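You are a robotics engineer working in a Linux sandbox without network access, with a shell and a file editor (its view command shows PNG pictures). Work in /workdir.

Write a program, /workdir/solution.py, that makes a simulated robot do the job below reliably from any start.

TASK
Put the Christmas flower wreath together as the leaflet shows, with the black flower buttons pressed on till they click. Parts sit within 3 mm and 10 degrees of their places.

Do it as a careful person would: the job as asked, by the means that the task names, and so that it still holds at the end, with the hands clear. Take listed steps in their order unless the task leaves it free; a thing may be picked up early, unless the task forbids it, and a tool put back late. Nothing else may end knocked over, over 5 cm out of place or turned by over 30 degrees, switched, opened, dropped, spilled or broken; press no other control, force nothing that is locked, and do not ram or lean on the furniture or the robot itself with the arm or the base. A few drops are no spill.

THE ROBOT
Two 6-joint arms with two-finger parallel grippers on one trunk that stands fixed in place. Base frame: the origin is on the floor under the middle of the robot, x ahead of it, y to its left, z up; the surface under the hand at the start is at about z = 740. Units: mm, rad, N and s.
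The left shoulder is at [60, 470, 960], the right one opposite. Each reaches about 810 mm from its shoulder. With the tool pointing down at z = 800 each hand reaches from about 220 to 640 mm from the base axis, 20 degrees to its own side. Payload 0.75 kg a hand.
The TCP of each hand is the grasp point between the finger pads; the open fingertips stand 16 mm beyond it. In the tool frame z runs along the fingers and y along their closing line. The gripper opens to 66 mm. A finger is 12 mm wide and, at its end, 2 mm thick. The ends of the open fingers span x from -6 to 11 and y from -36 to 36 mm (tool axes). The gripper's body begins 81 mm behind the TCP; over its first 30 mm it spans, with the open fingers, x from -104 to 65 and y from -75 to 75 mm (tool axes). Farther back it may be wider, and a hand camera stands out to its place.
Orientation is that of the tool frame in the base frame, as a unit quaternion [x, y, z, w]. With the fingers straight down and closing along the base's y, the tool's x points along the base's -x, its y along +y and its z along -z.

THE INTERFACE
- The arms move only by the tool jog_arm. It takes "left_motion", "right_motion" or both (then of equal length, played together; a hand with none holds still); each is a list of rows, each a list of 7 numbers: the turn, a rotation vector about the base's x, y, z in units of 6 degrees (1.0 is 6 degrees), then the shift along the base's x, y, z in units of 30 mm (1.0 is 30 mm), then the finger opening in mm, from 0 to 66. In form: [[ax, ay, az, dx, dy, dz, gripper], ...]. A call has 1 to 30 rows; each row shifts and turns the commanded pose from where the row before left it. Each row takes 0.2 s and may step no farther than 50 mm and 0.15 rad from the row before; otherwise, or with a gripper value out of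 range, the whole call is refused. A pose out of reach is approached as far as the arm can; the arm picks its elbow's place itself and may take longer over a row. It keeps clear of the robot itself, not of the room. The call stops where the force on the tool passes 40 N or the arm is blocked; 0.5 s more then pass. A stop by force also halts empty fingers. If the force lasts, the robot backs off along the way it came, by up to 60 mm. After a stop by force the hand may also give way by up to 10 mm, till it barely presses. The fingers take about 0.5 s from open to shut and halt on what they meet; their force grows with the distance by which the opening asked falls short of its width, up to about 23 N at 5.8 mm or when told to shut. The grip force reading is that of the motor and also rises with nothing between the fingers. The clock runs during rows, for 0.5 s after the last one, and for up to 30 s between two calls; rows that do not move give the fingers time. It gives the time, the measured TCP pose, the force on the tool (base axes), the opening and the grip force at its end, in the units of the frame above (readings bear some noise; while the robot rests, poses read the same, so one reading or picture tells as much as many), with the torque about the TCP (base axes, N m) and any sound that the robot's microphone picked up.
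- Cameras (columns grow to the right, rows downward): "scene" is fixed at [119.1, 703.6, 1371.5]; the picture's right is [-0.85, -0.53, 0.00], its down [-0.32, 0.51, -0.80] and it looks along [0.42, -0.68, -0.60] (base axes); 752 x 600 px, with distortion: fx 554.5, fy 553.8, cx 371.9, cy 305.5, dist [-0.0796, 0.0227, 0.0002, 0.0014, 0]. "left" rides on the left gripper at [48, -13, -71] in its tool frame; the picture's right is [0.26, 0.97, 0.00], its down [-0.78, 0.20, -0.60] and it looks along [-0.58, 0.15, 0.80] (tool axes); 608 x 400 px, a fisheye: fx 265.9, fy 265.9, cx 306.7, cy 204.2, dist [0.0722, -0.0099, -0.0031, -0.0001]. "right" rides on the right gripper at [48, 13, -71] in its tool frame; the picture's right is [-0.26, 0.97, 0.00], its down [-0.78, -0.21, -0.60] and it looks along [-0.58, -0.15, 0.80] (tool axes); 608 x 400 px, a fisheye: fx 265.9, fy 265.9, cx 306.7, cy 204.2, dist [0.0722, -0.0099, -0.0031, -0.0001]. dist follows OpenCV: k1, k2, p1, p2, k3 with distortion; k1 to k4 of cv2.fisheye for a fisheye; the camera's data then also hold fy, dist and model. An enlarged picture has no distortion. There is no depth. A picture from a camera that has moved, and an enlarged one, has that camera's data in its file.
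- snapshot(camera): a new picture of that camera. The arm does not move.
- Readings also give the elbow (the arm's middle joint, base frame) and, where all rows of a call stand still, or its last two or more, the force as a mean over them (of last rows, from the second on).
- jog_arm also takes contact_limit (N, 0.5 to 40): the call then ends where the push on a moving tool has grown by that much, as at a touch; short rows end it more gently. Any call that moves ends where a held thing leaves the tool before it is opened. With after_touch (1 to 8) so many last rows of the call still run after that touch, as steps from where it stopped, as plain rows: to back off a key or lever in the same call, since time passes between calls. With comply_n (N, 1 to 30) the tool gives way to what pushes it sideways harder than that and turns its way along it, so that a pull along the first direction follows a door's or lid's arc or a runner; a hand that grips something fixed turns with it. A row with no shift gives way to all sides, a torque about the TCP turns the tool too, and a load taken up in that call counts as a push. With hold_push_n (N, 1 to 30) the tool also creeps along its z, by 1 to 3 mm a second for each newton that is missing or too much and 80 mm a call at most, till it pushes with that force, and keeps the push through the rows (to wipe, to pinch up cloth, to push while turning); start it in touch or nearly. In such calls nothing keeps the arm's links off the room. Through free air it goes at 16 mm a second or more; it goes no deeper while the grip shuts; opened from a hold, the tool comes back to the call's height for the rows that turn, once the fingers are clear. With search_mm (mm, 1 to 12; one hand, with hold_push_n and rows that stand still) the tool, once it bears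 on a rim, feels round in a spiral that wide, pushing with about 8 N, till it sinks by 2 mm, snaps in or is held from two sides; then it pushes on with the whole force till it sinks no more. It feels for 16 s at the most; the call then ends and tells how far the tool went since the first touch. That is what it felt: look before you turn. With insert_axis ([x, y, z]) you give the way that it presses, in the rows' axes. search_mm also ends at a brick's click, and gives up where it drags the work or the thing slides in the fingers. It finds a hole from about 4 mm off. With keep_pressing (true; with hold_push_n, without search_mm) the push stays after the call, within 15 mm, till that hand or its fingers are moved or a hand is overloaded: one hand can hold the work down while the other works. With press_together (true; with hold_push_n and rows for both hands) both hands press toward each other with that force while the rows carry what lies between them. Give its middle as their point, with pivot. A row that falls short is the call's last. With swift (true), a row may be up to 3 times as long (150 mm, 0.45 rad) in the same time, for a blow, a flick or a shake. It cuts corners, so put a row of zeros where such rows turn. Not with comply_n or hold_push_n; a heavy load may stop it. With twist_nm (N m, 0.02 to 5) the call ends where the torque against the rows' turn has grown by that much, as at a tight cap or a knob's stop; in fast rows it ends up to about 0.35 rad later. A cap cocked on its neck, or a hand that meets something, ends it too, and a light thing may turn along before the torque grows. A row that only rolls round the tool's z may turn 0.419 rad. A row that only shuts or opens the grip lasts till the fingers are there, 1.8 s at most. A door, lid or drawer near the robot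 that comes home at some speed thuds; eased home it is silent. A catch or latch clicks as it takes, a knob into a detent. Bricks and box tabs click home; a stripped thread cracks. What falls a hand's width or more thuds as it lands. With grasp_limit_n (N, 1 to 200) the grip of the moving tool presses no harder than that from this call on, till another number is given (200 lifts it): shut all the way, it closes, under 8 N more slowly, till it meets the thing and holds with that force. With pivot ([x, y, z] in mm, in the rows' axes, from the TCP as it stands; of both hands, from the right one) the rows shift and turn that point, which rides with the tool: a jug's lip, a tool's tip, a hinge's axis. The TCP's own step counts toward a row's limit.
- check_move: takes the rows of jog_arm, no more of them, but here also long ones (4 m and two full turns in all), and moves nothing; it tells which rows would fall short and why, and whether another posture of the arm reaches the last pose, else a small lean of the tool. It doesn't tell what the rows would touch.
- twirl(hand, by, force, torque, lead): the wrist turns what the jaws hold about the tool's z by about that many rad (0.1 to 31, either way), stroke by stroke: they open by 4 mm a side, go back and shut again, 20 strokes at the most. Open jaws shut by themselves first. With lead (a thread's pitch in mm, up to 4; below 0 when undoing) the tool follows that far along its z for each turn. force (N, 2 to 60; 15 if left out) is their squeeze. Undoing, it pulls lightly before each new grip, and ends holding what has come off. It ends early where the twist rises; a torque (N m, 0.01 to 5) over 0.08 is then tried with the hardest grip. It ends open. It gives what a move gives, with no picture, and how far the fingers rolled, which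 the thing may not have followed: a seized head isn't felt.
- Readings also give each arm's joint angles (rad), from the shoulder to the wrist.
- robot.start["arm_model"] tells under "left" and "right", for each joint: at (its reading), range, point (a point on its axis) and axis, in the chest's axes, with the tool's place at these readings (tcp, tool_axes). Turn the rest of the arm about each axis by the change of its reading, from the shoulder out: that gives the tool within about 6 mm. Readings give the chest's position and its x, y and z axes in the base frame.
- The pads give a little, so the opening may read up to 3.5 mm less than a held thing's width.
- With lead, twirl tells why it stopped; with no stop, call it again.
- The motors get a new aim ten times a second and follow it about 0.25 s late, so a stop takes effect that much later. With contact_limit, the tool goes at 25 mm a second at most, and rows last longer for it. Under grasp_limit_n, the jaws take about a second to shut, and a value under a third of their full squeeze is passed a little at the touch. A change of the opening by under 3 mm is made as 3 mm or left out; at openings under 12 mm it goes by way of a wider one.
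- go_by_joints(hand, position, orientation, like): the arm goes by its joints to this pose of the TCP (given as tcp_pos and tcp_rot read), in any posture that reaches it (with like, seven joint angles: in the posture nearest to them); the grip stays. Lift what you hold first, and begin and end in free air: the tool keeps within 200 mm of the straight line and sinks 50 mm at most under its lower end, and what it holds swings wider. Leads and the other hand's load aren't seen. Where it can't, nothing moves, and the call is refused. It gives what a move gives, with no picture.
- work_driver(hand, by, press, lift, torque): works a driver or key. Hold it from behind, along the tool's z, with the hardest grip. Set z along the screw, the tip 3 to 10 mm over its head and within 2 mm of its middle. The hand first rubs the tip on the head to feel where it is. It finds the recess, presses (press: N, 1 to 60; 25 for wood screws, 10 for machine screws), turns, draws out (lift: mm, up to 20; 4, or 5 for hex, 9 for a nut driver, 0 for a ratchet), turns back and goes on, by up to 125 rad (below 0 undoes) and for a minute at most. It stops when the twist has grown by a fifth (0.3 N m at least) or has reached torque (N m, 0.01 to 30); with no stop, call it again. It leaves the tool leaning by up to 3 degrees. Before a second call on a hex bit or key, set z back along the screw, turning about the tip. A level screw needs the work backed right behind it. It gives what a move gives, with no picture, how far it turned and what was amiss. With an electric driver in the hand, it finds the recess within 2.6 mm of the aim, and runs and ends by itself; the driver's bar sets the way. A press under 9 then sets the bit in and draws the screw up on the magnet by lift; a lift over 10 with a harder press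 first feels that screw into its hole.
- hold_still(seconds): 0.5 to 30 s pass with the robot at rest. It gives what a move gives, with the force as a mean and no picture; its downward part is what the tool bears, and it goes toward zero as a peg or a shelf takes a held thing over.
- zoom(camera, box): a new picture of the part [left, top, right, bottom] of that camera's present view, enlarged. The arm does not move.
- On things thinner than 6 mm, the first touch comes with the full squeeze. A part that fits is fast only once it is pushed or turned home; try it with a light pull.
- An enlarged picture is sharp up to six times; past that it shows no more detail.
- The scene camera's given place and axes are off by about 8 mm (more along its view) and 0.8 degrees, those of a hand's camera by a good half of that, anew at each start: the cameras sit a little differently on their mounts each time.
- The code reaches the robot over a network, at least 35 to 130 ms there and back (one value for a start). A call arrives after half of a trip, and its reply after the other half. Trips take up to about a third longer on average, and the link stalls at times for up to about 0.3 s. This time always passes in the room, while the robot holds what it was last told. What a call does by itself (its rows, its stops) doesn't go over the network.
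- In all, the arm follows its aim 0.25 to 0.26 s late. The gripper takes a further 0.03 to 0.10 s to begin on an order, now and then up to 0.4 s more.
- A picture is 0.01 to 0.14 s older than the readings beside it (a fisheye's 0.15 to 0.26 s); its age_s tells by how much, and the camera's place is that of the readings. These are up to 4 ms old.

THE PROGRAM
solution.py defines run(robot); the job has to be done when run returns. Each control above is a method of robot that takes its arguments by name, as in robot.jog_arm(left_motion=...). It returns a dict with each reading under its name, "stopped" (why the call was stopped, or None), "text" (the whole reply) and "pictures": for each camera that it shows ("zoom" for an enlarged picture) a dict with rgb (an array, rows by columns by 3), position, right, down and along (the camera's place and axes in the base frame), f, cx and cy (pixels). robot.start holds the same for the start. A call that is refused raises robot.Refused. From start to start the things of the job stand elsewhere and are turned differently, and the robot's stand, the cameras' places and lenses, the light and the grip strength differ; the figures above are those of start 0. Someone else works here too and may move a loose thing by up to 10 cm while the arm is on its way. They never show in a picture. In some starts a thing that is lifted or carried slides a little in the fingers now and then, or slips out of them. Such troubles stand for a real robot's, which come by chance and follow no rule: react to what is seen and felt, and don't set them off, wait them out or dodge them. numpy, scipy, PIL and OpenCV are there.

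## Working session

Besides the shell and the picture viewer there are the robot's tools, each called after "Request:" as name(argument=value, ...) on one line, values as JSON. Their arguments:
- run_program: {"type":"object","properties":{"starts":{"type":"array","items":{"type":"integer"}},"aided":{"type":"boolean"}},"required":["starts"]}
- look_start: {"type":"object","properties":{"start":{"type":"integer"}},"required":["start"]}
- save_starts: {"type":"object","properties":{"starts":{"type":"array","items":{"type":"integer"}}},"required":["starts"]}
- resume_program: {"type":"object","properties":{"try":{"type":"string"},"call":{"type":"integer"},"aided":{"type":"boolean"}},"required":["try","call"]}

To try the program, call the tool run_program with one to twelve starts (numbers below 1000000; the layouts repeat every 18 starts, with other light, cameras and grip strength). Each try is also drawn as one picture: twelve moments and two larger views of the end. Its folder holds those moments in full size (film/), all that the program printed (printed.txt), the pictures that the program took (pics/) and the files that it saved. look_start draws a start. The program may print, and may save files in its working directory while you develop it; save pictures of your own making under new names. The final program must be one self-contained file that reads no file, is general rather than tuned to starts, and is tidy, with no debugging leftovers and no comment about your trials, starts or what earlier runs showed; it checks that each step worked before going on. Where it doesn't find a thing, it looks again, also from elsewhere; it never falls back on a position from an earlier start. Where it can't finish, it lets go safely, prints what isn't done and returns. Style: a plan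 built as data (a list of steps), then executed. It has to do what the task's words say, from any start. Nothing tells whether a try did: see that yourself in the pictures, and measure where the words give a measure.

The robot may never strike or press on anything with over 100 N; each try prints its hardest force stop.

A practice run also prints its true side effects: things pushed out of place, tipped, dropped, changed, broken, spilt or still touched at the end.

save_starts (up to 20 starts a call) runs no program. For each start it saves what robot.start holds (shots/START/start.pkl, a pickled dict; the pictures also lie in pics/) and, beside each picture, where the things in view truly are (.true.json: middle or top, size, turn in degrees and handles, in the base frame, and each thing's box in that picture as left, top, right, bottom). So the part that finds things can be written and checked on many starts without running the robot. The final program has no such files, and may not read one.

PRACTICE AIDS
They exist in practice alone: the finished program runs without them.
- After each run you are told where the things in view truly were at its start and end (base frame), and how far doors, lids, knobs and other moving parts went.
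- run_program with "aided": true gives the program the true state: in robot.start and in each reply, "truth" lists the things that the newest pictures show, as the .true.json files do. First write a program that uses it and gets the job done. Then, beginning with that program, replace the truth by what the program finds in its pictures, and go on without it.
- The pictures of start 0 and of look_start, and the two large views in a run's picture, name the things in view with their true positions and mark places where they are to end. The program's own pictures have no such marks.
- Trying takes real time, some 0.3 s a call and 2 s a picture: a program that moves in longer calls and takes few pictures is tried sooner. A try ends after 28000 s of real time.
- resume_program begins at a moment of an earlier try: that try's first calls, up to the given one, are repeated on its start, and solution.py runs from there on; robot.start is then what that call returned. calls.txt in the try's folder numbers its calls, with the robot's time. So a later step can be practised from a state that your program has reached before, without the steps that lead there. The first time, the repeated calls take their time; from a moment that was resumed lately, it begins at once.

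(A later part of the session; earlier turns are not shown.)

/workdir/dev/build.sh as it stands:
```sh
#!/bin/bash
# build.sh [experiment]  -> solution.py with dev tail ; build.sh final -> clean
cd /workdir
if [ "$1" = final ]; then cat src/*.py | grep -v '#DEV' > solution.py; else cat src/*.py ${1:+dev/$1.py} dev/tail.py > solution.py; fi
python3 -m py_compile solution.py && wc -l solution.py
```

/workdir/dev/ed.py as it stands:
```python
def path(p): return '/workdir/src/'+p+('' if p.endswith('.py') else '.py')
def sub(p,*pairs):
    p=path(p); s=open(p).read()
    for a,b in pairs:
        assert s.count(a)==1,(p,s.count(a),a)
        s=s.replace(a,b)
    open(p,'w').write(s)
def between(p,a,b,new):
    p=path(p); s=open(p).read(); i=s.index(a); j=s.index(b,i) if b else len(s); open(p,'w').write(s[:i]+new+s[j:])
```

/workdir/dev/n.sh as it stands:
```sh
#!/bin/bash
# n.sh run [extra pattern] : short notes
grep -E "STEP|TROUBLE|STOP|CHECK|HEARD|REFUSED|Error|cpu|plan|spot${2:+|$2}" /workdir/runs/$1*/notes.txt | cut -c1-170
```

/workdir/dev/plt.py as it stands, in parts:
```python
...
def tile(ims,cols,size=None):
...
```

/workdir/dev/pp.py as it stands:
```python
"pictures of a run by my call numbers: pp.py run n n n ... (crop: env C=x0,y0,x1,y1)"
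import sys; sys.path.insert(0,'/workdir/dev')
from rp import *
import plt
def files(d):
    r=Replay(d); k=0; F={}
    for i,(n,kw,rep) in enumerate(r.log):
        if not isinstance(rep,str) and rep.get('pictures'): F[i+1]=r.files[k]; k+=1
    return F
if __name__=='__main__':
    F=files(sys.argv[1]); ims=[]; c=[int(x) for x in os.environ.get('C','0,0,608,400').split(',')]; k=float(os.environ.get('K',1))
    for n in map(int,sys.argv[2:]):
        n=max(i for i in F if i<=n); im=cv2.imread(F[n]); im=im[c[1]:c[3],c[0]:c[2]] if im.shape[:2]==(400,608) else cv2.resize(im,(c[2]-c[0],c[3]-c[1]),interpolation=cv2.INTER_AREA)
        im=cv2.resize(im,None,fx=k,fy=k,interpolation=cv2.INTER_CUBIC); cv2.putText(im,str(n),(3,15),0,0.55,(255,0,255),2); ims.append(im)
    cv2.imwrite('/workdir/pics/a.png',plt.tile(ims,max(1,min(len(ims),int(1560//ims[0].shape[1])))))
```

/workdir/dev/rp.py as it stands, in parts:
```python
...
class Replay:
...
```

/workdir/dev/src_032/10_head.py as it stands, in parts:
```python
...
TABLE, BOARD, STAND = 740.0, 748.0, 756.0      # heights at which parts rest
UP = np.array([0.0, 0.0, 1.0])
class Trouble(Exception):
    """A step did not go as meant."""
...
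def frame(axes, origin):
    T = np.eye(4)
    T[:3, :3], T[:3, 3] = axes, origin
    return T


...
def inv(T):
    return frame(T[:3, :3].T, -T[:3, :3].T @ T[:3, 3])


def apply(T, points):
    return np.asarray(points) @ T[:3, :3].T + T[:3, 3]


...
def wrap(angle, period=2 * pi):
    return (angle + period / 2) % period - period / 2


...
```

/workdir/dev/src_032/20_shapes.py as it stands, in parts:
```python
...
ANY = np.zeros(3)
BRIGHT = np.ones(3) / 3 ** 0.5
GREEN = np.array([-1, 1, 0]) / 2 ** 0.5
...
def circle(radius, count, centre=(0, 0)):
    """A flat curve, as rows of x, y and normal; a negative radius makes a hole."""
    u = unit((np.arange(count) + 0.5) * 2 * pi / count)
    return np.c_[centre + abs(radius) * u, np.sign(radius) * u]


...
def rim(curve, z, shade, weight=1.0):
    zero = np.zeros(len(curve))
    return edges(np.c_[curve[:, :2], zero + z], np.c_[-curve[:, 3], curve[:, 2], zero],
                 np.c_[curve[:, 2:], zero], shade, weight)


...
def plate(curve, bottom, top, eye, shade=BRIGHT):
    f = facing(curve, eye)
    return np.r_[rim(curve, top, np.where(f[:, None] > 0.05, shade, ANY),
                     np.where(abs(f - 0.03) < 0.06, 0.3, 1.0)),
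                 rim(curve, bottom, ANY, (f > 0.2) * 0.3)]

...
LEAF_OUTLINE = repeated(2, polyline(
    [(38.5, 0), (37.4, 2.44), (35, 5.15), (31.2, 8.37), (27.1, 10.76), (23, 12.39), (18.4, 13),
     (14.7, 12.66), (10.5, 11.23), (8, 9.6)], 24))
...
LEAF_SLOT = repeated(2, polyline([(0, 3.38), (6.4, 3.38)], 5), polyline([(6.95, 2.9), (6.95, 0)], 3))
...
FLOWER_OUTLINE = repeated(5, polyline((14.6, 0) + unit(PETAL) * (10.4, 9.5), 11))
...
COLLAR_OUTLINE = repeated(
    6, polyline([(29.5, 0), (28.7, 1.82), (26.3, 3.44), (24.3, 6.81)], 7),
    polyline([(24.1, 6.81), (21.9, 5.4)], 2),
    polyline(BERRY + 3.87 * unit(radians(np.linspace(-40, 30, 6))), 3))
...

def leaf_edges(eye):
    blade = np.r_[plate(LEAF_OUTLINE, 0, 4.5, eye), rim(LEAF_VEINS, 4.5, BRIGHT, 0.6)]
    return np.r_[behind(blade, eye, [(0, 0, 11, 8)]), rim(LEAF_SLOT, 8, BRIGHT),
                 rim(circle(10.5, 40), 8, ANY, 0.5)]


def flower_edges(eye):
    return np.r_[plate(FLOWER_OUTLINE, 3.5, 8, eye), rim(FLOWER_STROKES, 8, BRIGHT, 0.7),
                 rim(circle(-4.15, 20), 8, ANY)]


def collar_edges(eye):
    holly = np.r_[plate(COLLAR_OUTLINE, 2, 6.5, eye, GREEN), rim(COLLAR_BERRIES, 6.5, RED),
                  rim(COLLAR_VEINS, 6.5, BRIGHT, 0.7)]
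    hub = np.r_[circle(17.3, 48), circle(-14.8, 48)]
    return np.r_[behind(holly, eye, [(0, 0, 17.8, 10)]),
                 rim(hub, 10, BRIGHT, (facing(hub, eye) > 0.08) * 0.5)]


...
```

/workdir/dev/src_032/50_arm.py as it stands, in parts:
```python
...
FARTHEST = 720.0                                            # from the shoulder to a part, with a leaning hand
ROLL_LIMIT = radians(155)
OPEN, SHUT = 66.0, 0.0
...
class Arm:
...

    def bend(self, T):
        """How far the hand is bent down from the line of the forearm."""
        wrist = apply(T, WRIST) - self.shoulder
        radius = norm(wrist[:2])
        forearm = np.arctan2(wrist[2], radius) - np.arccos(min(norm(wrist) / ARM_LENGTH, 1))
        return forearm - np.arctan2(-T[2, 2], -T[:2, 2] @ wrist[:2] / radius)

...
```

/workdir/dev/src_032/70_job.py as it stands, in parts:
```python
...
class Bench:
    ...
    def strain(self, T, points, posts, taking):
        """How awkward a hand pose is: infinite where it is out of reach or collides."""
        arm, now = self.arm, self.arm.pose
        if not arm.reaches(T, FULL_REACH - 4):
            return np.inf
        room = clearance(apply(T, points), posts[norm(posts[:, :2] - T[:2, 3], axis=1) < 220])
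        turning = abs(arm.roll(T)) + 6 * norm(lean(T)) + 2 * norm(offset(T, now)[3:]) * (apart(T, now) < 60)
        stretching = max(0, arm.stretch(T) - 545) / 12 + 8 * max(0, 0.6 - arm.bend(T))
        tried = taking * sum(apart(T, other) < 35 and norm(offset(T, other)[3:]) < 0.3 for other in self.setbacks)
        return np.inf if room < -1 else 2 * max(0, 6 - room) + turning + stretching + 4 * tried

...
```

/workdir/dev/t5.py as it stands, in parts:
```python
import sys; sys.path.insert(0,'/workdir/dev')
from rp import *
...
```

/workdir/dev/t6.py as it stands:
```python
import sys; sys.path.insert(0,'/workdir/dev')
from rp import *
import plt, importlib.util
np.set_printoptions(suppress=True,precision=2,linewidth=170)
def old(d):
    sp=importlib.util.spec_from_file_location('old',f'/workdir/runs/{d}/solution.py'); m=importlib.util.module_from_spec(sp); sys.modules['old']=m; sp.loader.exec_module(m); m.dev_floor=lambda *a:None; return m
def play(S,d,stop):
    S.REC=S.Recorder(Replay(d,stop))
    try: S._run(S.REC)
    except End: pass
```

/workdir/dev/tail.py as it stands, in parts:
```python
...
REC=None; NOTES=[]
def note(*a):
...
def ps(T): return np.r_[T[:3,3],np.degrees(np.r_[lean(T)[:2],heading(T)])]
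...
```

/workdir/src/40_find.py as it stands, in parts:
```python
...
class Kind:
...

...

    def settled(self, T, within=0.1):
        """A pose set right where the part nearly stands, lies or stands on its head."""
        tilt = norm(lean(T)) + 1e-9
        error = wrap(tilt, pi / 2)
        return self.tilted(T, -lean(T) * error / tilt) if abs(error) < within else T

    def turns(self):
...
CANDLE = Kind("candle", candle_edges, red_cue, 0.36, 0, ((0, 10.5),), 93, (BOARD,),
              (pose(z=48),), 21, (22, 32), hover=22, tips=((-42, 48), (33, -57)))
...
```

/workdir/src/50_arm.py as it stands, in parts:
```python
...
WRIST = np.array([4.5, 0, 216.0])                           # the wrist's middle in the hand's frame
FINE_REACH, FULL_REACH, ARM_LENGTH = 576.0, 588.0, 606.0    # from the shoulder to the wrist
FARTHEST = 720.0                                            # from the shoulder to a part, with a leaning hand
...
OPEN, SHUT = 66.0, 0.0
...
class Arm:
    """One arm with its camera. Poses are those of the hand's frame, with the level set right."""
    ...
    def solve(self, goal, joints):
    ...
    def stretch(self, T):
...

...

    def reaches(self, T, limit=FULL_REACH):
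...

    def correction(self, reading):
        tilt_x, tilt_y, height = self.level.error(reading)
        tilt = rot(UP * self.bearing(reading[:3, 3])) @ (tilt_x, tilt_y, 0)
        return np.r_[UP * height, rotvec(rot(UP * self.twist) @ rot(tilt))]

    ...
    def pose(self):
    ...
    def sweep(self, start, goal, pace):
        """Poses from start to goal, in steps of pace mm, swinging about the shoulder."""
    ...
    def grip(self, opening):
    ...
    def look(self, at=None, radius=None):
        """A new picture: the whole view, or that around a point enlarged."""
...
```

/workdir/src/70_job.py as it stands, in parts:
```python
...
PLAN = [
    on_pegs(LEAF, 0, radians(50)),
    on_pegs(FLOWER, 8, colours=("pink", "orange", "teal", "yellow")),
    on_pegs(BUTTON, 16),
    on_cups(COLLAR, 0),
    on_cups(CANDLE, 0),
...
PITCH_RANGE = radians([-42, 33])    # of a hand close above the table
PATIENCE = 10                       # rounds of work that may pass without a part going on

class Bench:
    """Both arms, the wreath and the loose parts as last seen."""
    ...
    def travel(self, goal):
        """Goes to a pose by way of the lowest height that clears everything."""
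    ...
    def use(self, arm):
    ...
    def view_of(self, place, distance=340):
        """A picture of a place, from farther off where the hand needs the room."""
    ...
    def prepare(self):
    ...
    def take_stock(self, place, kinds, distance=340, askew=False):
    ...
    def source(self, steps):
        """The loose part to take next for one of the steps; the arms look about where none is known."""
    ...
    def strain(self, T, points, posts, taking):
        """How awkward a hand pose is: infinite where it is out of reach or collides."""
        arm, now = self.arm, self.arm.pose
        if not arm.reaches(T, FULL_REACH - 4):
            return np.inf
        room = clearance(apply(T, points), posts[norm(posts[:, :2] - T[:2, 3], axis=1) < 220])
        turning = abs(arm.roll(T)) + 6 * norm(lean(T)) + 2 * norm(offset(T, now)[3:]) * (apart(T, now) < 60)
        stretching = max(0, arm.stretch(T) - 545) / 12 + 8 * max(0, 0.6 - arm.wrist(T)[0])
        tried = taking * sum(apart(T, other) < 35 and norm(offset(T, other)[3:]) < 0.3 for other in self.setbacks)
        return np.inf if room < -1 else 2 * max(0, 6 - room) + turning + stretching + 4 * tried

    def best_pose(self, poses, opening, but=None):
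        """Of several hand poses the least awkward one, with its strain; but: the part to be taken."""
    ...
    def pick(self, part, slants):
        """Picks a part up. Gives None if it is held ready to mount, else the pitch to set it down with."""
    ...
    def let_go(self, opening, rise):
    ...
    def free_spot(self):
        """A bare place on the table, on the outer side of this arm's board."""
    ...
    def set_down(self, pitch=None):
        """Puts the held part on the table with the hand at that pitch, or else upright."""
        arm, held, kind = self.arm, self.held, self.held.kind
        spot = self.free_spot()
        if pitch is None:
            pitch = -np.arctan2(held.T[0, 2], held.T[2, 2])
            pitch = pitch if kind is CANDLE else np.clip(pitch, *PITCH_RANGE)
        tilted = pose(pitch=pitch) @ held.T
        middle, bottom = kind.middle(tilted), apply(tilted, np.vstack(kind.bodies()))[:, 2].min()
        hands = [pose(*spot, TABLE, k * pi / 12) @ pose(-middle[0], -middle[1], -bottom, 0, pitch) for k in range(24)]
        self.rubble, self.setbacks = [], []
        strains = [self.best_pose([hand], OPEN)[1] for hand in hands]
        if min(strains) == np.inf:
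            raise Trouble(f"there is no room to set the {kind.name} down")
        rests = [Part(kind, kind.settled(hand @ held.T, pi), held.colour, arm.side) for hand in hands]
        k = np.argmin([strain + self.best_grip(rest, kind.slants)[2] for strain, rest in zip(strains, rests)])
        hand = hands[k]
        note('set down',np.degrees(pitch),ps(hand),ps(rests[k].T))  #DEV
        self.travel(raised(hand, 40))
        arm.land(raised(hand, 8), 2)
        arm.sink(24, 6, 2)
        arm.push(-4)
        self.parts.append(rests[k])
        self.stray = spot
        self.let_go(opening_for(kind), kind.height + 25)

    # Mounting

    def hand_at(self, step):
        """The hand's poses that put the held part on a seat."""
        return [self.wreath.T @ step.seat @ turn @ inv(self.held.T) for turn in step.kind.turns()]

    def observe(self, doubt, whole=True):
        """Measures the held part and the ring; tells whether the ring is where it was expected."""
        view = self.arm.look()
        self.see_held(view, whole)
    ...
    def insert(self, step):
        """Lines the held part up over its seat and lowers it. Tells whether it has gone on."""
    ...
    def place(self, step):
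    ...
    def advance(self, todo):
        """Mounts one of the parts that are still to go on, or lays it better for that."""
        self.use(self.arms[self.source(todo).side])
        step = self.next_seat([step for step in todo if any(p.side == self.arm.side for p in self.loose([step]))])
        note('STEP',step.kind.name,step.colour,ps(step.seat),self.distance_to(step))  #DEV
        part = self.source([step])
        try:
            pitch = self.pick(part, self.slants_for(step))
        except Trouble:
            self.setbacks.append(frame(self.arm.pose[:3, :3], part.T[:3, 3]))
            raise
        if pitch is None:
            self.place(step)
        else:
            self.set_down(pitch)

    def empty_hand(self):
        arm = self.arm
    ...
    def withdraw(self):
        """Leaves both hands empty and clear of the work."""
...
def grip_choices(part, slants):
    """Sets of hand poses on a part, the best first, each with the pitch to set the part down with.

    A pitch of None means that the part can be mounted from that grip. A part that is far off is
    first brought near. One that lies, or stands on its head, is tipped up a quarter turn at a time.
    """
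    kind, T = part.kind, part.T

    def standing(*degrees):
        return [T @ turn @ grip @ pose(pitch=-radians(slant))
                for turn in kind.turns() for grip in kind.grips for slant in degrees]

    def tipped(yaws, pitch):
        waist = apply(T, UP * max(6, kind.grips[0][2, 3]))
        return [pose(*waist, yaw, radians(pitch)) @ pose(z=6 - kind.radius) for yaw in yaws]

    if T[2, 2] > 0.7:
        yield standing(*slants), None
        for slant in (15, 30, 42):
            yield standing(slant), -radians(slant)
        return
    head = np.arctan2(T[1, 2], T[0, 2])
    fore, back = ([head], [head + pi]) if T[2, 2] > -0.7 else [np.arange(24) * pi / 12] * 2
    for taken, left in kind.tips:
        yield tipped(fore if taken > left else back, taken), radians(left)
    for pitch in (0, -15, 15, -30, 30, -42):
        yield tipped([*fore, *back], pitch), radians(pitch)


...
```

```bash
cd /workdir; cp -r src dev/src_032; cat dev/ed.py; python3 - <<'E'
import sys; sys.path.insert(0,'/workdir/dev')
from ed import *
between('50_arm','    def bend(self, T):','    def correction(self, reading):','''    def wrist(self, T):
        """How far the hand is bent down from the line of the forearm, how far in all, and its roll."""
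        x, y, z = wrist = apply(T, WRIST) - self.shoulder
        slope = np.arctan2(z, np.hypot(x, y)) - np.arccos(min(norm(wrist) / ARM_LENGTH, 1))
        R = inv(pose(yaw=np.arctan2(y, x), pitch=-slope - pi / 2)) @ T
        bend = np.arccos(np.clip(R[2, 2], -1, 1))
        return bend * np.cos(np.arctan2(R[1, 2], R[0, 2])), bend, np.arctan2(R[2, 1], -R[2, 0])

    def reaches(self, T, limit=FULL_REACH):
        down, bend, roll = self.wrist(T)
        return 230 < self.stretch(T) < limit and down > 0.25 and bend < 2.1 and abs(roll) < ROLL_LIMIT

''')
sub('50_arm',('ROLL_LIMIT = radians(155)','ROLL_LIMIT = radians(157)'))
sub('70_job',('0.6 - arm.bend(T))','0.6 - arm.wrist(T)[0])'))
sub('40_find',('''    def settled(self, T, within=0.1):''','''    def turned_over(self, T):
        return T @ frame(np.diag([1, -1, -1]), UP * self.height)

    def settled(self, T, within=0.1):'''))
E
sed -n 98,116p src/50_arm.py
```

```text
def path(p): return '/workdir/src/'+p+('' if p.endswith('.py') else '.py')
def sub(p,*pairs):
    p=path(p); s=open(p).read()
    for a,b in pairs:
        assert s.count(a)==1,(p,s.count(a),a)
        s=s.replace(a,b)
    open(p,'w').write(s)
def between(p,a,b,new):
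    p=path(p); s=open(p).read(); i=s.index(a); j=s.index(b,i) if b else len(s); open(p,'w').write(s[:i]+new+s[j:])

    def stretch(self, T):
        return norm(apply(self.as_read(T), WRIST) - self.shoulder)

    def wrist(self, T):
        """How far the hand is bent down from the line of the forearm, how far in all, and its roll."""
        x, y, z = wrist = apply(T, WRIST) - self.shoulder
        slope = np.arctan2(z, np.hypot(x, y)) - np.arccos(min(norm(wrist) / ARM_LENGTH, 1))
        R = inv(pose(yaw=np.arctan2(y, x), pitch=-slope - pi / 2)) @ T
        bend = np.arccos(np.clip(R[2, 2], -1, 1))
        return bend * np.cos(np.arctan2(R[1, 2], R[0, 2])), bend, np.arctan2(R[2, 1], -R[2, 0])

    def reaches(self, T, limit=FULL_REACH):
        down, bend, roll = self.wrist(T)
        return 230 < self.stretch(T) < limit and down > 0.25 and bend < 2.1 and abs(roll) < ROLL_LIMIT

    def correction(self, reading):
        tilt_x, tilt_y, height = self.level.error(reading)
        tilt = rot(UP * self.bearing(reading[:3, 3])) @ (tilt_x, tilt_y, 0)
```

```bash
cd /workdir; python3 - <<'E'
import sys; sys.path.insert(0,'/workdir/dev')
from ed import *
sub('50_arm',('''        return 230 < self.stretch(T) < limit and down > 0.25 and bend < 2.1 and abs(roll) < ROLL_LIMIT
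''','''        return (230 < self.stretch(T) < limit and down > 0.25 and bend < 2.1
                and max(abs(roll), abs(self.roll(T))) < ROLL_LIMIT)
'''))
sub('70_job',('''PATIENCE = 10 ''','''TOPPLE = radians([30, -75])         # pitches of the hand to take a part face down and to let it fall face up
PATIENCE = 10 '''),
('''    # Mounting
''','''    def turn_over(self):
        """Holds a flat part on edge over the table, leaning past the upright, and lets it fall face up."""
        kind, spot = self.held.kind, self.free_spot()
        hand, strain = self.best_pose([pose(*spot, TABLE + 66, k * pi / 12, TOPPLE[1]) for k in range(24)], OPEN)
        note('turn over',ps(hand),strain)  #DEV
        if strain == np.inf:
            raise Trouble(f"there is no room to turn the {kind.name} over")
        self.travel(hand)
        self.stray, self.setbacks = spot, []
        self.let_go(OPEN, 60)
        self.take_stock(spot, [kind], 260, askew=True)

    # Mounting
'''),
('''            pitch = -np.arctan2(held.T[0, 2], held.T[2, 2])
            pitch = pitch if kind is CANDLE else np.clip(pitch, *PITCH_RANGE)
''','''            pitch = -np.arctan2(held.T[0, 2], held.T[2, 2])
            pitch = pitch if kind is CANDLE else np.clip(wrap(pitch, pi), *PITCH_RANGE)
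'''),
('''            self.place(step)
        else:
''','''            self.place(step)
        elif pitch == TOPPLE[1]:
            self.turn_over()
        else:
'''))
between('70_job','''    A pitch of None means''','''    head = np.arctan2''','''    A pitch of None means that the part can be mounted from that grip. A part that is far off is
    first brought near. A round one that lies, or stands on its head, is tipped up a quarter turn
    at a time; a flat one that lies face down is turned over.
    """
    kind, face_down = part.kind, part.kind.symmetry and part.T[2, 2] < 0
    T = kind.turned_over(part.T) if face_down else part.T

    def standing(*pitches):
        return [T @ turn @ grip @ pose(z=6, pitch=pitch) @ pose(z=-6)
                for turn in kind.turns() for grip in kind.grips for pitch in pitches]

    def tipped(yaws, pitch):
        waist = apply(T, UP * max(6, kind.grips[0][2, 3]))
        return [pose(*waist, yaw, radians(pitch)) @ pose(z=6 - kind.radius) for yaw in yaws]

    if kind.symmetry or T[2, 2] > 0.7:
        yield (standing(TOPPLE[0]), TOPPLE[1]) if face_down else (standing(*-radians(slants)), None)
        for pitch in radians([0, -15, -30, -42]):
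            yield standing(pitch), pitch
        return
''')
open('dev/x5.py','w').write('''
# experiment: turn upright parts over
_gc=grip_choices
def grip_choices(part,slants):
    T,kind=part.T,part.kind
    yield [T@turn@grip@pose(z=6,pitch=TOPPLE[0])@pose(z=-6) for turn in kind.turns() for grip in kind.grips],TOPPLE[1]
def run(robot):
    b=Bench(robot); b.prepare()
    for st in (PLAN[0],PLAN[1],PLAN[3]):
        try:
            p=b.source(st); b.use(b.arms[p.side]); note('STEP',p.kind.name,p.colour)
            b.pick(p,(0,)); b.arm.look(); b.turn_over(); s=b.stray
            for d in (340,170): b.view_of(s,d)
            b.arm.look(np.r_[s,TABLE],60); b.stray=None
        except Trouble as t: note('TROUBLE',t); b.empty_hand()
    b.withdraw()
''')
E
dev/build.sh x5
```

```text
2049 solution.py
```

Request:
run_program(starts=[0,4,9])

```text
start 0: the program ran to its end; ended at 214 s after 148 calls; force stops 0; side effects: none; picture: runs/034_start0/film.png
truly, at the start (base frame, mm): wreath ring middle [527.0, -50.0, 759.0], turned -88.0 degrees; wooden leaf pair middle [363.0, 386.0, 760.0], turned -171.0 degrees; pink wooden flower middle [541.0, 350.0, 760.0], turned 99.0 degrees; holly collar middle [369.0, -314.0, 761.0], turned 131.0 degrees; red battery candle middle [535.0, -248.0, 794.0], turned 101.0 degrees; wooden leaf pair middle [373.0, 323.0, 760.0], turned -171.0 degrees; orange wooden flower middle [455.0, 402.0, 760.0], turned 124.0 degrees; holly collar middle [388.0, -412.0, 761.0], turned 131.0 degrees; red battery candle middle [545.0, -303.0, 794.0], turned 101.0 degrees; wooden leaf pair middle [383.0, 260.0, 760.0], turned -171.0 degrees; teal wooden flower middle [475.0, 275.0, 760.0], turned 149.0 degrees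; holly collar middle [458.0, -297.0, 761.0], turned 131.0 degrees; red battery candle middle [556.0, -358.0, 794.0], turned 101.0 degrees; wooden leaf pair middle [393.0, 196.0, 760.0], turned -171.0 degrees; yellow wooden flower middle [559.0, 222.0, 760.0], turned 174.0 degrees; holly collar middle [476.0, -395.0, 761.0], turned 131.0 degrees
truly, at the end (base frame, mm):

start 4: the program ran to its end; ended at 219 s after 143 calls; force stops 0; side effects: none; picture: runs/034_start4/film.png
truly, at the start (base frame, mm): wreath ring middle [475.0, 12.0, 759.0], turned 15.0 degrees; wooden leaf pair middle [346.0, 442.0, 760.0], turned -179.0 degrees; pink wooden flower middle [517.0, 383.0, 760.0], turned 91.0 degrees; holly collar middle [345.0, -240.0, 761.0], turned 120.0 degrees; red battery candle middle [520.0, -206.0, 794.0], turned 90.0 degrees; wooden leaf pair middle [347.0, 378.0, 760.0], turned -179.0 degrees; orange wooden flower middle [439.0, 446.0, 760.0], turned 116.0 degrees; holly collar middle [345.0, -340.0, 761.0], turned 120.0 degrees; red battery candle middle [520.0, -262.0, 794.0], turned 90.0 degrees; wooden leaf pair middle [348.0, 314.0, 760.0], turned -179.0 degrees; teal wooden flower middle [441.0, 317.0, 760.0], turned 141.0 degrees; holly collar middle [435.0, -240.0, 761.0], turned 120.0 degrees; red battery candle middle [520.0, -318.0, 794.0], turned 90.0 degrees; wooden leaf pair middle [349.0, 250.0, 760.0], turned -179.0 degrees; yellow wooden flower middle [517.0, 254.0, 760.0], turned 166.0 degrees; holly collar middle [435.0, -340.0, 761.0], turned 120.0 degrees
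truly, at the end (base frame, mm):

start 9: the program ran to its end; ended at 214 s after 149 calls; force stops 0; side effects: none; picture: runs/034_start9/film.png
truly, at the start (base frame, mm): wreath ring middle [528.0, -56.0, 759.0], turned -83.0 degrees; wooden leaf pair middle [367.0, 381.0, 760.0], turned -173.0 degrees; pink wooden flower middle [543.0, 339.0, 760.0], turned 97.0 degrees; holly collar middle [386.0, -290.0, 761.0], turned 117.0 degrees; red battery candle middle [562.0, -263.0, 794.0], turned 87.0 degrees; wooden leaf pair middle [374.0, 318.0, 760.0], turned -173.0 degrees; orange wooden flower middle [460.0, 393.0, 760.0], turned 122.0 degrees; holly collar middle [381.0, -389.0, 761.0], turned 117.0 degrees; red battery candle middle [559.0, -319.0, 794.0], turned 87.0 degrees; wooden leaf pair middle [382.0, 254.0, 760.0], turned -173.0 degrees; teal wooden flower middle [474.0, 266.0, 760.0], turned 147.0 degrees; holly collar middle [475.0, -294.0, 761.0], turned 117.0 degrees; red battery candle middle [557.0, -375.0, 794.0], turned 87.0 degrees; wooden leaf pair middle [389.0, 191.0, 760.0], turned -173.0 degrees; yellow wooden flower middle [556.0, 210.0, 760.0], turned 172.0 degrees; holly collar middle [471.0, -393.0, 761.0], turned 117.0 degrees
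truly, at the end (base frame, mm): wreath ring middle [528.0, -56.0, 759.0], turned -83.0 degrees; wooden leaf pair middle [369.0, 486.0, 744.0], turned -176.0 degrees; pink wooden flower middle [543.0, 339.0, 760.0], turned 96.0 degrees; holly collar middle [386.0, -290.0, 761.0], turned 117.0 degrees; red battery candle middle [562.0, -263.0, 794.0], turned 87.0 degrees; wooden leaf pair middle [374.0, 319.0, 760.0], turned -174.0 degrees; orange wooden flower middle [384.0, 489.0, 751.0], turned 97.0 degrees; holly collar middle [384.0, -499.0, 745.0], turned -66.0 degrees; red battery candle middle [559.0, -319.0, 794.0], turned 87.0 degrees; wooden leaf pair middle [381.0, 255.0, 760.0], turned -174.0 degrees; teal wooden flower middle [473.0, 266.0, 760.0], turned 146.0 degrees; holly collar middle [475.0, -294.0, 761.0], turned 117.0 degrees; red battery candle middle [557.0, -375.0, 795.0], turned 89.0 degrees; wooden leaf pair middle [389.0, 191.0, 760.0], turned -174.0 degrees; yellow wooden flower middle [556.0, 211.0, 760.0], turned 171.0 degrees; holly collar middle [471.0, -394.0, 761.0], turned 117.0 degrees
```

```bash
cd /workdir; for s in 0 4 9; do dev/n.sh 034_start$s 'turn over|gap|at grip' ; done; python3 - <<'E'
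import sys,re,subprocess; sys.path.insert(0,'/workdir/dev')
from pp import *
ims=[]
for s in (0,4,9):
    d=f'034_start{s}'; F=files(d); r=Replay(d)
    z=[i+1 for i,(n,k,_) in enumerate(r.log) if n=='zoom']
    for i in z:
        ims+= [cv2.resize(cv2.imread(F[i-1]),(456,300),interpolation=cv2.INTER_AREA), cv2.resize(cv2.imread(F[i]),(300,300),interpolation=cv2.INTER_AREA)]
    print(d,z)
rows=[np.hstack(ims[k:k+2]) for k in range(0,len(ims),2)]
cv2.imwrite('pics/a.png',plt.tile(rows,2))
E
```

```text
[44 63] STEP leaf pair None
[50 73] at grip [-0.72  0.35 -0.3 ] [ 0.31 -0.07 -0.18] 0.85
[51 75] gap 19.80
[59 84] spot (370+500j) 65.30
[59 84] turn over [370. 500. 806.   0. -75.   0.] inf
[59 84] TROUBLE there is no room to turn the leaf pair over
[66 92] spot (370+500j) 65.30
[80 114] STEP flower orange
[85 120] at grip [ 1.22 -0.09  1.74] [-0.1  -0.16 -0.12] 0.93
[87 122] at grip [-0.2   0.56 -0.18] [-0.27 -0.09  0.14] 0.93
[88 124] gap 45.30
[96 133] spot (460+490j) 43.27
[96 133] turn over [460. 490. 806.  75.  -0.  90.] 9.38
[115 164] STEP collar None
[121 175] at grip [-0.05  0.04  0.82] [-1.76 -0.35 -0.2 ] 0.88
[122 177] gap 48.00
[130 186] spot (370-620j) 56.57
[130 186] turn over [ 370.   -620.    806.     64.95  -37.5    60.  ] 13.40
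[148 214] cpu 7.33
[44 63] STEP leaf pair None
[50 74] at grip [ 0.17 -1.4  -0.07] [2.28 0.71 0.28] 0.86
[51 76] gap 19.50
[59 85] spot (370+540j) 42.80
[59 85] turn over [370. 540. 806. -75.   0. -90.] 14.30
[73 109] STEP flower orange
[79 118] at grip [-0.95 -0.23  0.63] [1.16 0.37 0.32] 0.91
[80 119] gap 45.00
[88 128] spot (420+530j) 33.94
[88 128] turn over [420. 530. 806.  75.  -0.  90.] 9.26
[107 160] STEP collar None
[116 179] at grip [-1.77 -0.39  1.26] [-1.13 -0.25  0.13] 0.85
[117 181] gap 48.00
[125 190] spot (380-490j) 73.54
[125 190] turn over [ 380.   -490.    806.    -72.44   19.41 -105.  ] 9.62
[143 219] cpu 8.39
[44 61] STEP leaf pair None
[51 73] at grip [-0.2  -1.37 -0.43] [-1.42  0.64 -0.55] 0.83
[52 75] gap 19.40
[60 84] spot (370+500j) 59.40
[60 84] turn over [370. 500. 806.   0. -75.   0.] inf
[60 84] TROUBLE there is no room to turn the leaf pair over
[67 91] spot (370+490j) 58.24
[77 106] STEP flower orange
[83 115] at grip [ 0.08 -1.38  1.48] [-0.59  0.27 -0.49] 0.88
[84 116] gap 45.20
[92 125] spot (370+560j) 43.86
[92 125] turn over [370.   560.   806.    64.95  37.5  120.  ] 14.08
[111 156] STEP collar None
[116 164] at grip [0.14 2.12 0.51] [0.74 0.07 0.49] 0.86
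[122 177] at grip [-0.26  0.3   0.36] [ 0.73  0.25 -0.17] 0.87
[123 178] gap 47.80
[131 187] spot (370-530j) 58.00
[131 187] turn over [ 370.   -530.    806.    -64.95   37.5  -120.  ] 14.18
[149 214] cpu 7.26
034_start0 [110, 144]
034_start4 [73, 102, 139]
034_start9 [106, 145]
```

View /workdir/pics/a.png

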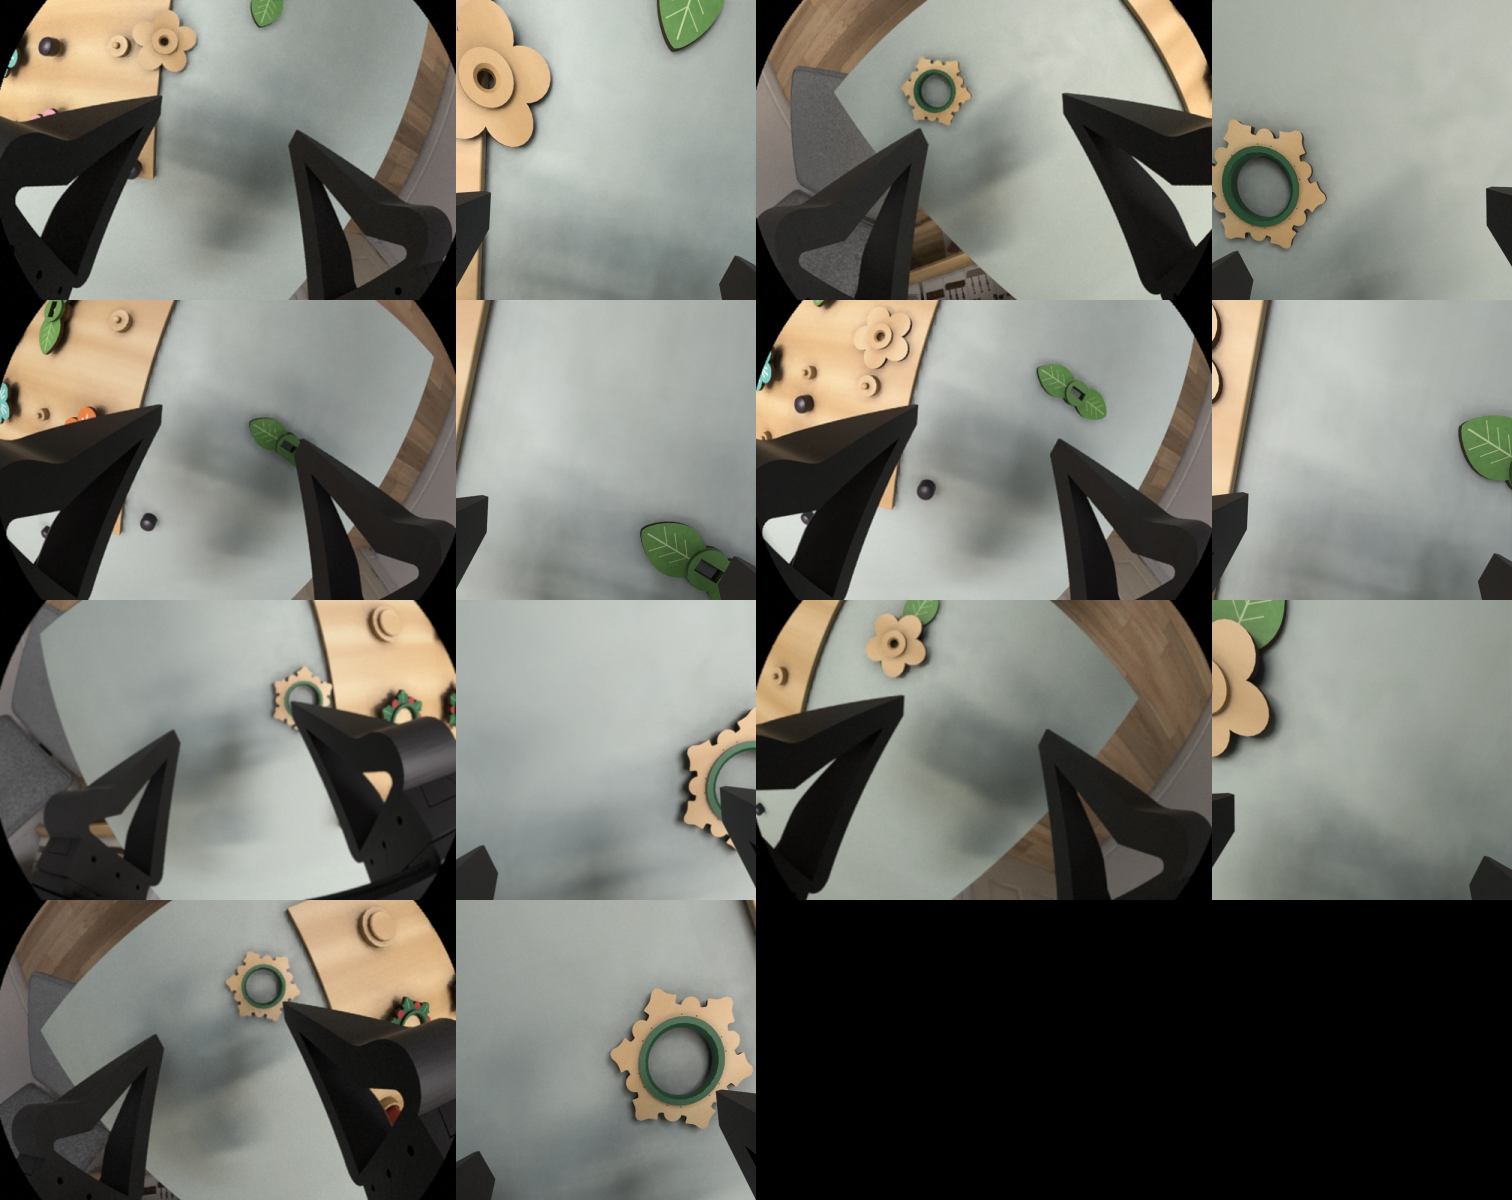

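```bash
cd /workdir; python3 - <<'E'
import sys; sys.path.insert(0,'/workdir/dev')
from t5 import *
r=Replay('034_start0'); A={s:Arm(r,s) for s in ('left','right')}
for M in [(330,0,1050),(380,0,1100),(330,0,1150)]:
  for s,sg in (('left',1),('right',-1)):
    a=A[s]; out=[]
    for spin in range(0,360,45):
        T=pose(*M,sg*pi/2,pi/2)@pose(yaw=radians(spin))
        st=pose(300,a.shoulder[1],985); j=a.solve(st,a.joints); J=[]
        for q in a.sweep(st,T,20): j=a.solve(q,j); J.append(j)
        J=np.degrees(J); out.append((spin,round(np.degrees(a.roll(T))),round(np.degrees(a.wrist(T)[2])),round(J[-1,5]),round(abs(J[:,5]).max())))
    print(M,s,J[-1,:5],'min bend',J[:,4].min().round(),out)
fs=sorted(glob.glob('runs/034_start*/floor*.png'))
cv2.imwrite('pics/a.png',plt.tile([cv2.imread(f) for f in fs[:12]],4))
E
```

```text
(330, 0, 1050) left [ 42.95  15.62 112.74 120.    57.75] min bend 57.0 [(0, 150, 43, 42, 47), (45, -165, 88, -273, 273), (90, -120, 133, -228, 228), (135, -75, 179, -182, 182), (180, -30, -135, -136, 136), (225, 15, -90, -91, 91), (270, 60, -46, -47, 47), (315, 105, -2, -2, 16)]
(330, 0, 1050) right [ 43.61  14.89 113.86 120.86  57.46] min bend 57.0 [(0, -150, -43, 42, 47), (45, -105, 2, -2, 16), (90, -60, 46, -46, 46), (135, -15, 90, -91, 91), (180, 30, 135, -136, 136), (225, 75, -179, -182, 182), (270, 120, -133, -228, 228), (315, 165, -88, -273, 273)]
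(380, 0, 1100) left [ 38.2   16.61  99.87 109.34  56.44] min bend 56.0 [(0, 146, 58, 57, 58), (45, -169, 103, -258, 258), (90, -124, 148, -213, 213), (135, -79, -166, -167, 167), (180, -34, -121, -121, 121), (225, 11, -76, -76, 76), (270, 56, -31, -32, 32), (315, 101, 13, 13, 22)]
(380, 0, 1100) right [ 38.74  15.74 101.16 110.    56.07] min bend 56.0 [(0, -146, -58, 57, 58), (45, -101, -13, 13, 22), (90, -56, 31, -32, 32), (135, -11, 76, -76, 76), (180, 34, 121, -121, 121), (225, 79, 166, -167, 167), (270, 124, -148, -213, 213), (315, 169, -103, -258, 258)]
(330, 0, 1150) left [ 42.95   6.34 104.13 108.04  50.38] min bend 50.0 [(0, 150, 63, 62, 65), (45, -165, 108, -253, 253), (90, -120, 154, -207, 207), (135, -75, -160, -161, 161), (180, -30, -115, -116, 116), (225, 15, -70, -71, 71), (270, 60, -25, -26, 26), (315, 105, 19, 18, 29)]
(330, 0, 1150) right [ 43.61   5.48 105.23 108.67  49.81] min bend 50.0 [(0, -150, -63, 62, 65), (45, -105, -19, 18, 29), (90, -60, 25, -26, 26), (135, -15, 70, -71, 71), (180, 30, 115, -115, 115), (225, 75, 160, -161, 161), (270, 120, -154, -207, 207), (315, 165, -108, -253, 253)]
```

View /workdir/pics/a.png

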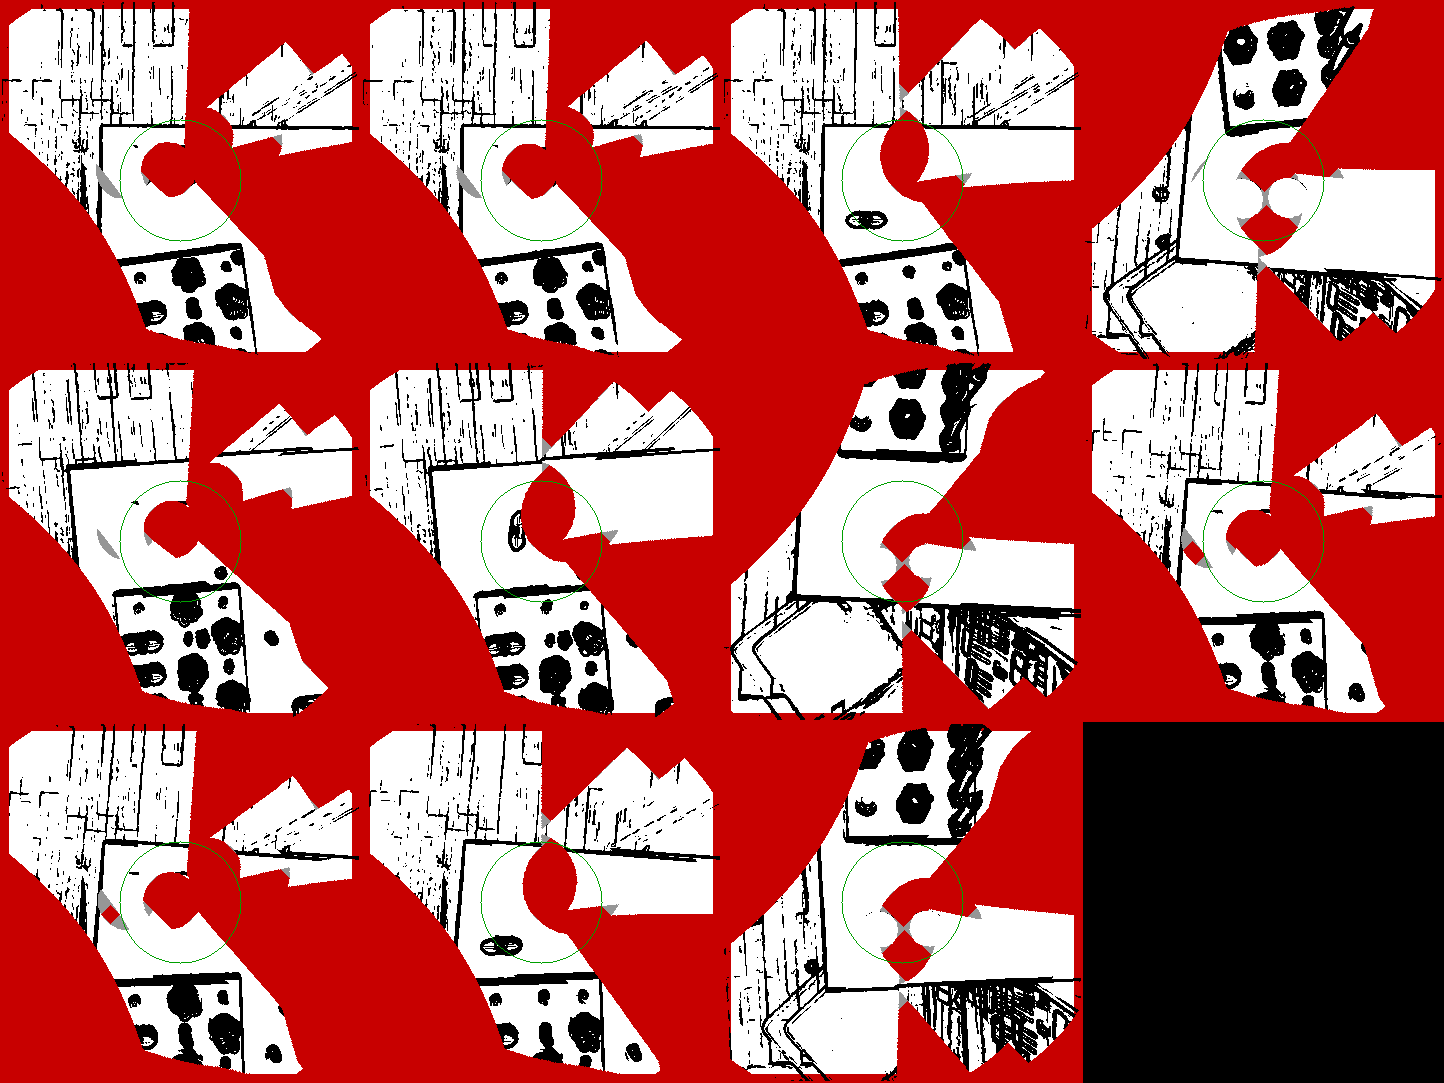

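```bash
cd /workdir; python3 - <<'E'
import sys; sys.path.insert(0,'/workdir/dev')
from ed import *
sub('20_shapes',('''def leaf_edges(eye):
''','''def leaf_edges(eye):
    if eye[2] < 0:
        hub = circle(10.5, 40)
        return np.r_[plate(LEAF_OUTLINE, 4.5, 0, eye), plate(hub[abs(hub[:, 0]) < 6], 8, 0, eye),
                     rim(LEAF_SLOT, 0, BRIGHT)]
'''),('''def flower_edges(eye):
''','''def flower_edges(eye):
    if eye[2] < 0:
        return np.r_[plate(FLOWER_OUTLINE, 8, 3.5, eye), rim(circle(11, 40), 0, ANY, 0.7),
                     rim(circle(-4.15, 20), 0, BRIGHT)]
'''),('''def collar_edges(eye):
''','''def collar_edges(eye):
    if eye[2] < 0:
        return np.r_[plate(COLLAR_OUTLINE, 6.5, 2, eye), rim(circle(17.3, 48), 0, GREEN)]
'''))
open('dev/harv2.py','w').write('''"harv2.py run: keeps the find_parts calls for flat kinds"
import sys; sys.path.insert(0,'/workdir/dev')
from t6 import *
import pickle
d=sys.argv[1]; S=old(d); out={'flat':[]}
def pack(v):
    x=dict(v.__dict__); x['slopes']={}; x['rgb']=cv2.imencode('.png',v.rgb)[1]; x['mask']=cv2.imencode('.png',v.mask)[1]; x['T']=v.T.copy(); return x
fp=S.find_parts
def f(view,kind,centre,half,z,count,tilt=0.02):
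    r=fp(view,kind,centre,half,z,count,tilt)
    if kind.symmetry: out['flat'].append((d,S.REC.n,pack(view),kind.name,np.array(centre),half,z,count,tilt,[(p.T,p.colour) for p in r]))
    return r
S.find_parts=f
play(S,d,int(sys.argv[2]) if sys.argv[2:] else None)
pickle.dump(out,open(f'/workdir/dev/h_f{d}.pkl','wb'))
''')
E
dev/build.sh; export OMP_NUM_THREADS=1; (for s in 104 108 111 117 120 131 137 139 140 142 143; do echo 032_start$s; done; echo 032_start115 420; for s in 0 4 9; do echo 034_start$s; done) | timeout 570 xargs -P2 -L1 python3 dev/harv2.py; ls -la dev/h_f*
```

```text
2042 solution.py
The wreath is complete.
The wreath is complete.
The wreath is complete.
The wreath is complete.
The wreath is complete.
The wreath is complete.
The wreath is complete.
The wreath is complete.
The wreath is complete.
The wreath is complete.
The wreath is complete.
-rw-r--r-- 1 agent agent 6622297 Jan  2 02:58 dev/h_f032_start104.pkl
-rw-r--r-- 1 agent agent 6214015 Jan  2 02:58 dev/h_f032_start108.pkl
-rw-r--r-- 1 agent agent 6905170 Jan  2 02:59 dev/h_f032_start111.pkl
-rw-r--r-- 1 agent agent 7971413 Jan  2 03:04 dev/h_f032_start115.pkl
-rw-r--r-- 1 agent agent 5940805 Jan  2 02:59 dev/h_f032_start117.pkl
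-rw-r--r-- 1 agent agent 7190024 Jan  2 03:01 dev/h_f032_start120.pkl
-rw-r--r-- 1 agent agent 5623375 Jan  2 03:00 dev/h_f032_start131.pkl
-rw-r--r-- 1 agent agent 6653438 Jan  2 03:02 dev/h_f032_start137.pkl
-rw-r--r-- 1 agent agent 5812766 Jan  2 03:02 dev/h_f032_start139.pkl
-rw-r--r-- 1 agent agent 5753685 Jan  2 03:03 dev/h_f032_start140.pkl
-rw-r--r-- 1 agent agent 6680092 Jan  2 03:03 dev/h_f032_start142.pkl
-rw-r--r-- 1 agent agent 6867237 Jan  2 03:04 dev/h_f032_start143.pkl
-rw-r--r-- 1 agent agent 3962704 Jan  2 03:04 dev/h_f034_start0.pkl
-rw-r--r-- 1 agent agent 3863854 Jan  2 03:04 dev/h_f034_start4.pkl
-rw-r--r-- 1 agent agent 3777072 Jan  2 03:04 dev/h_f034_start9.pkl
```

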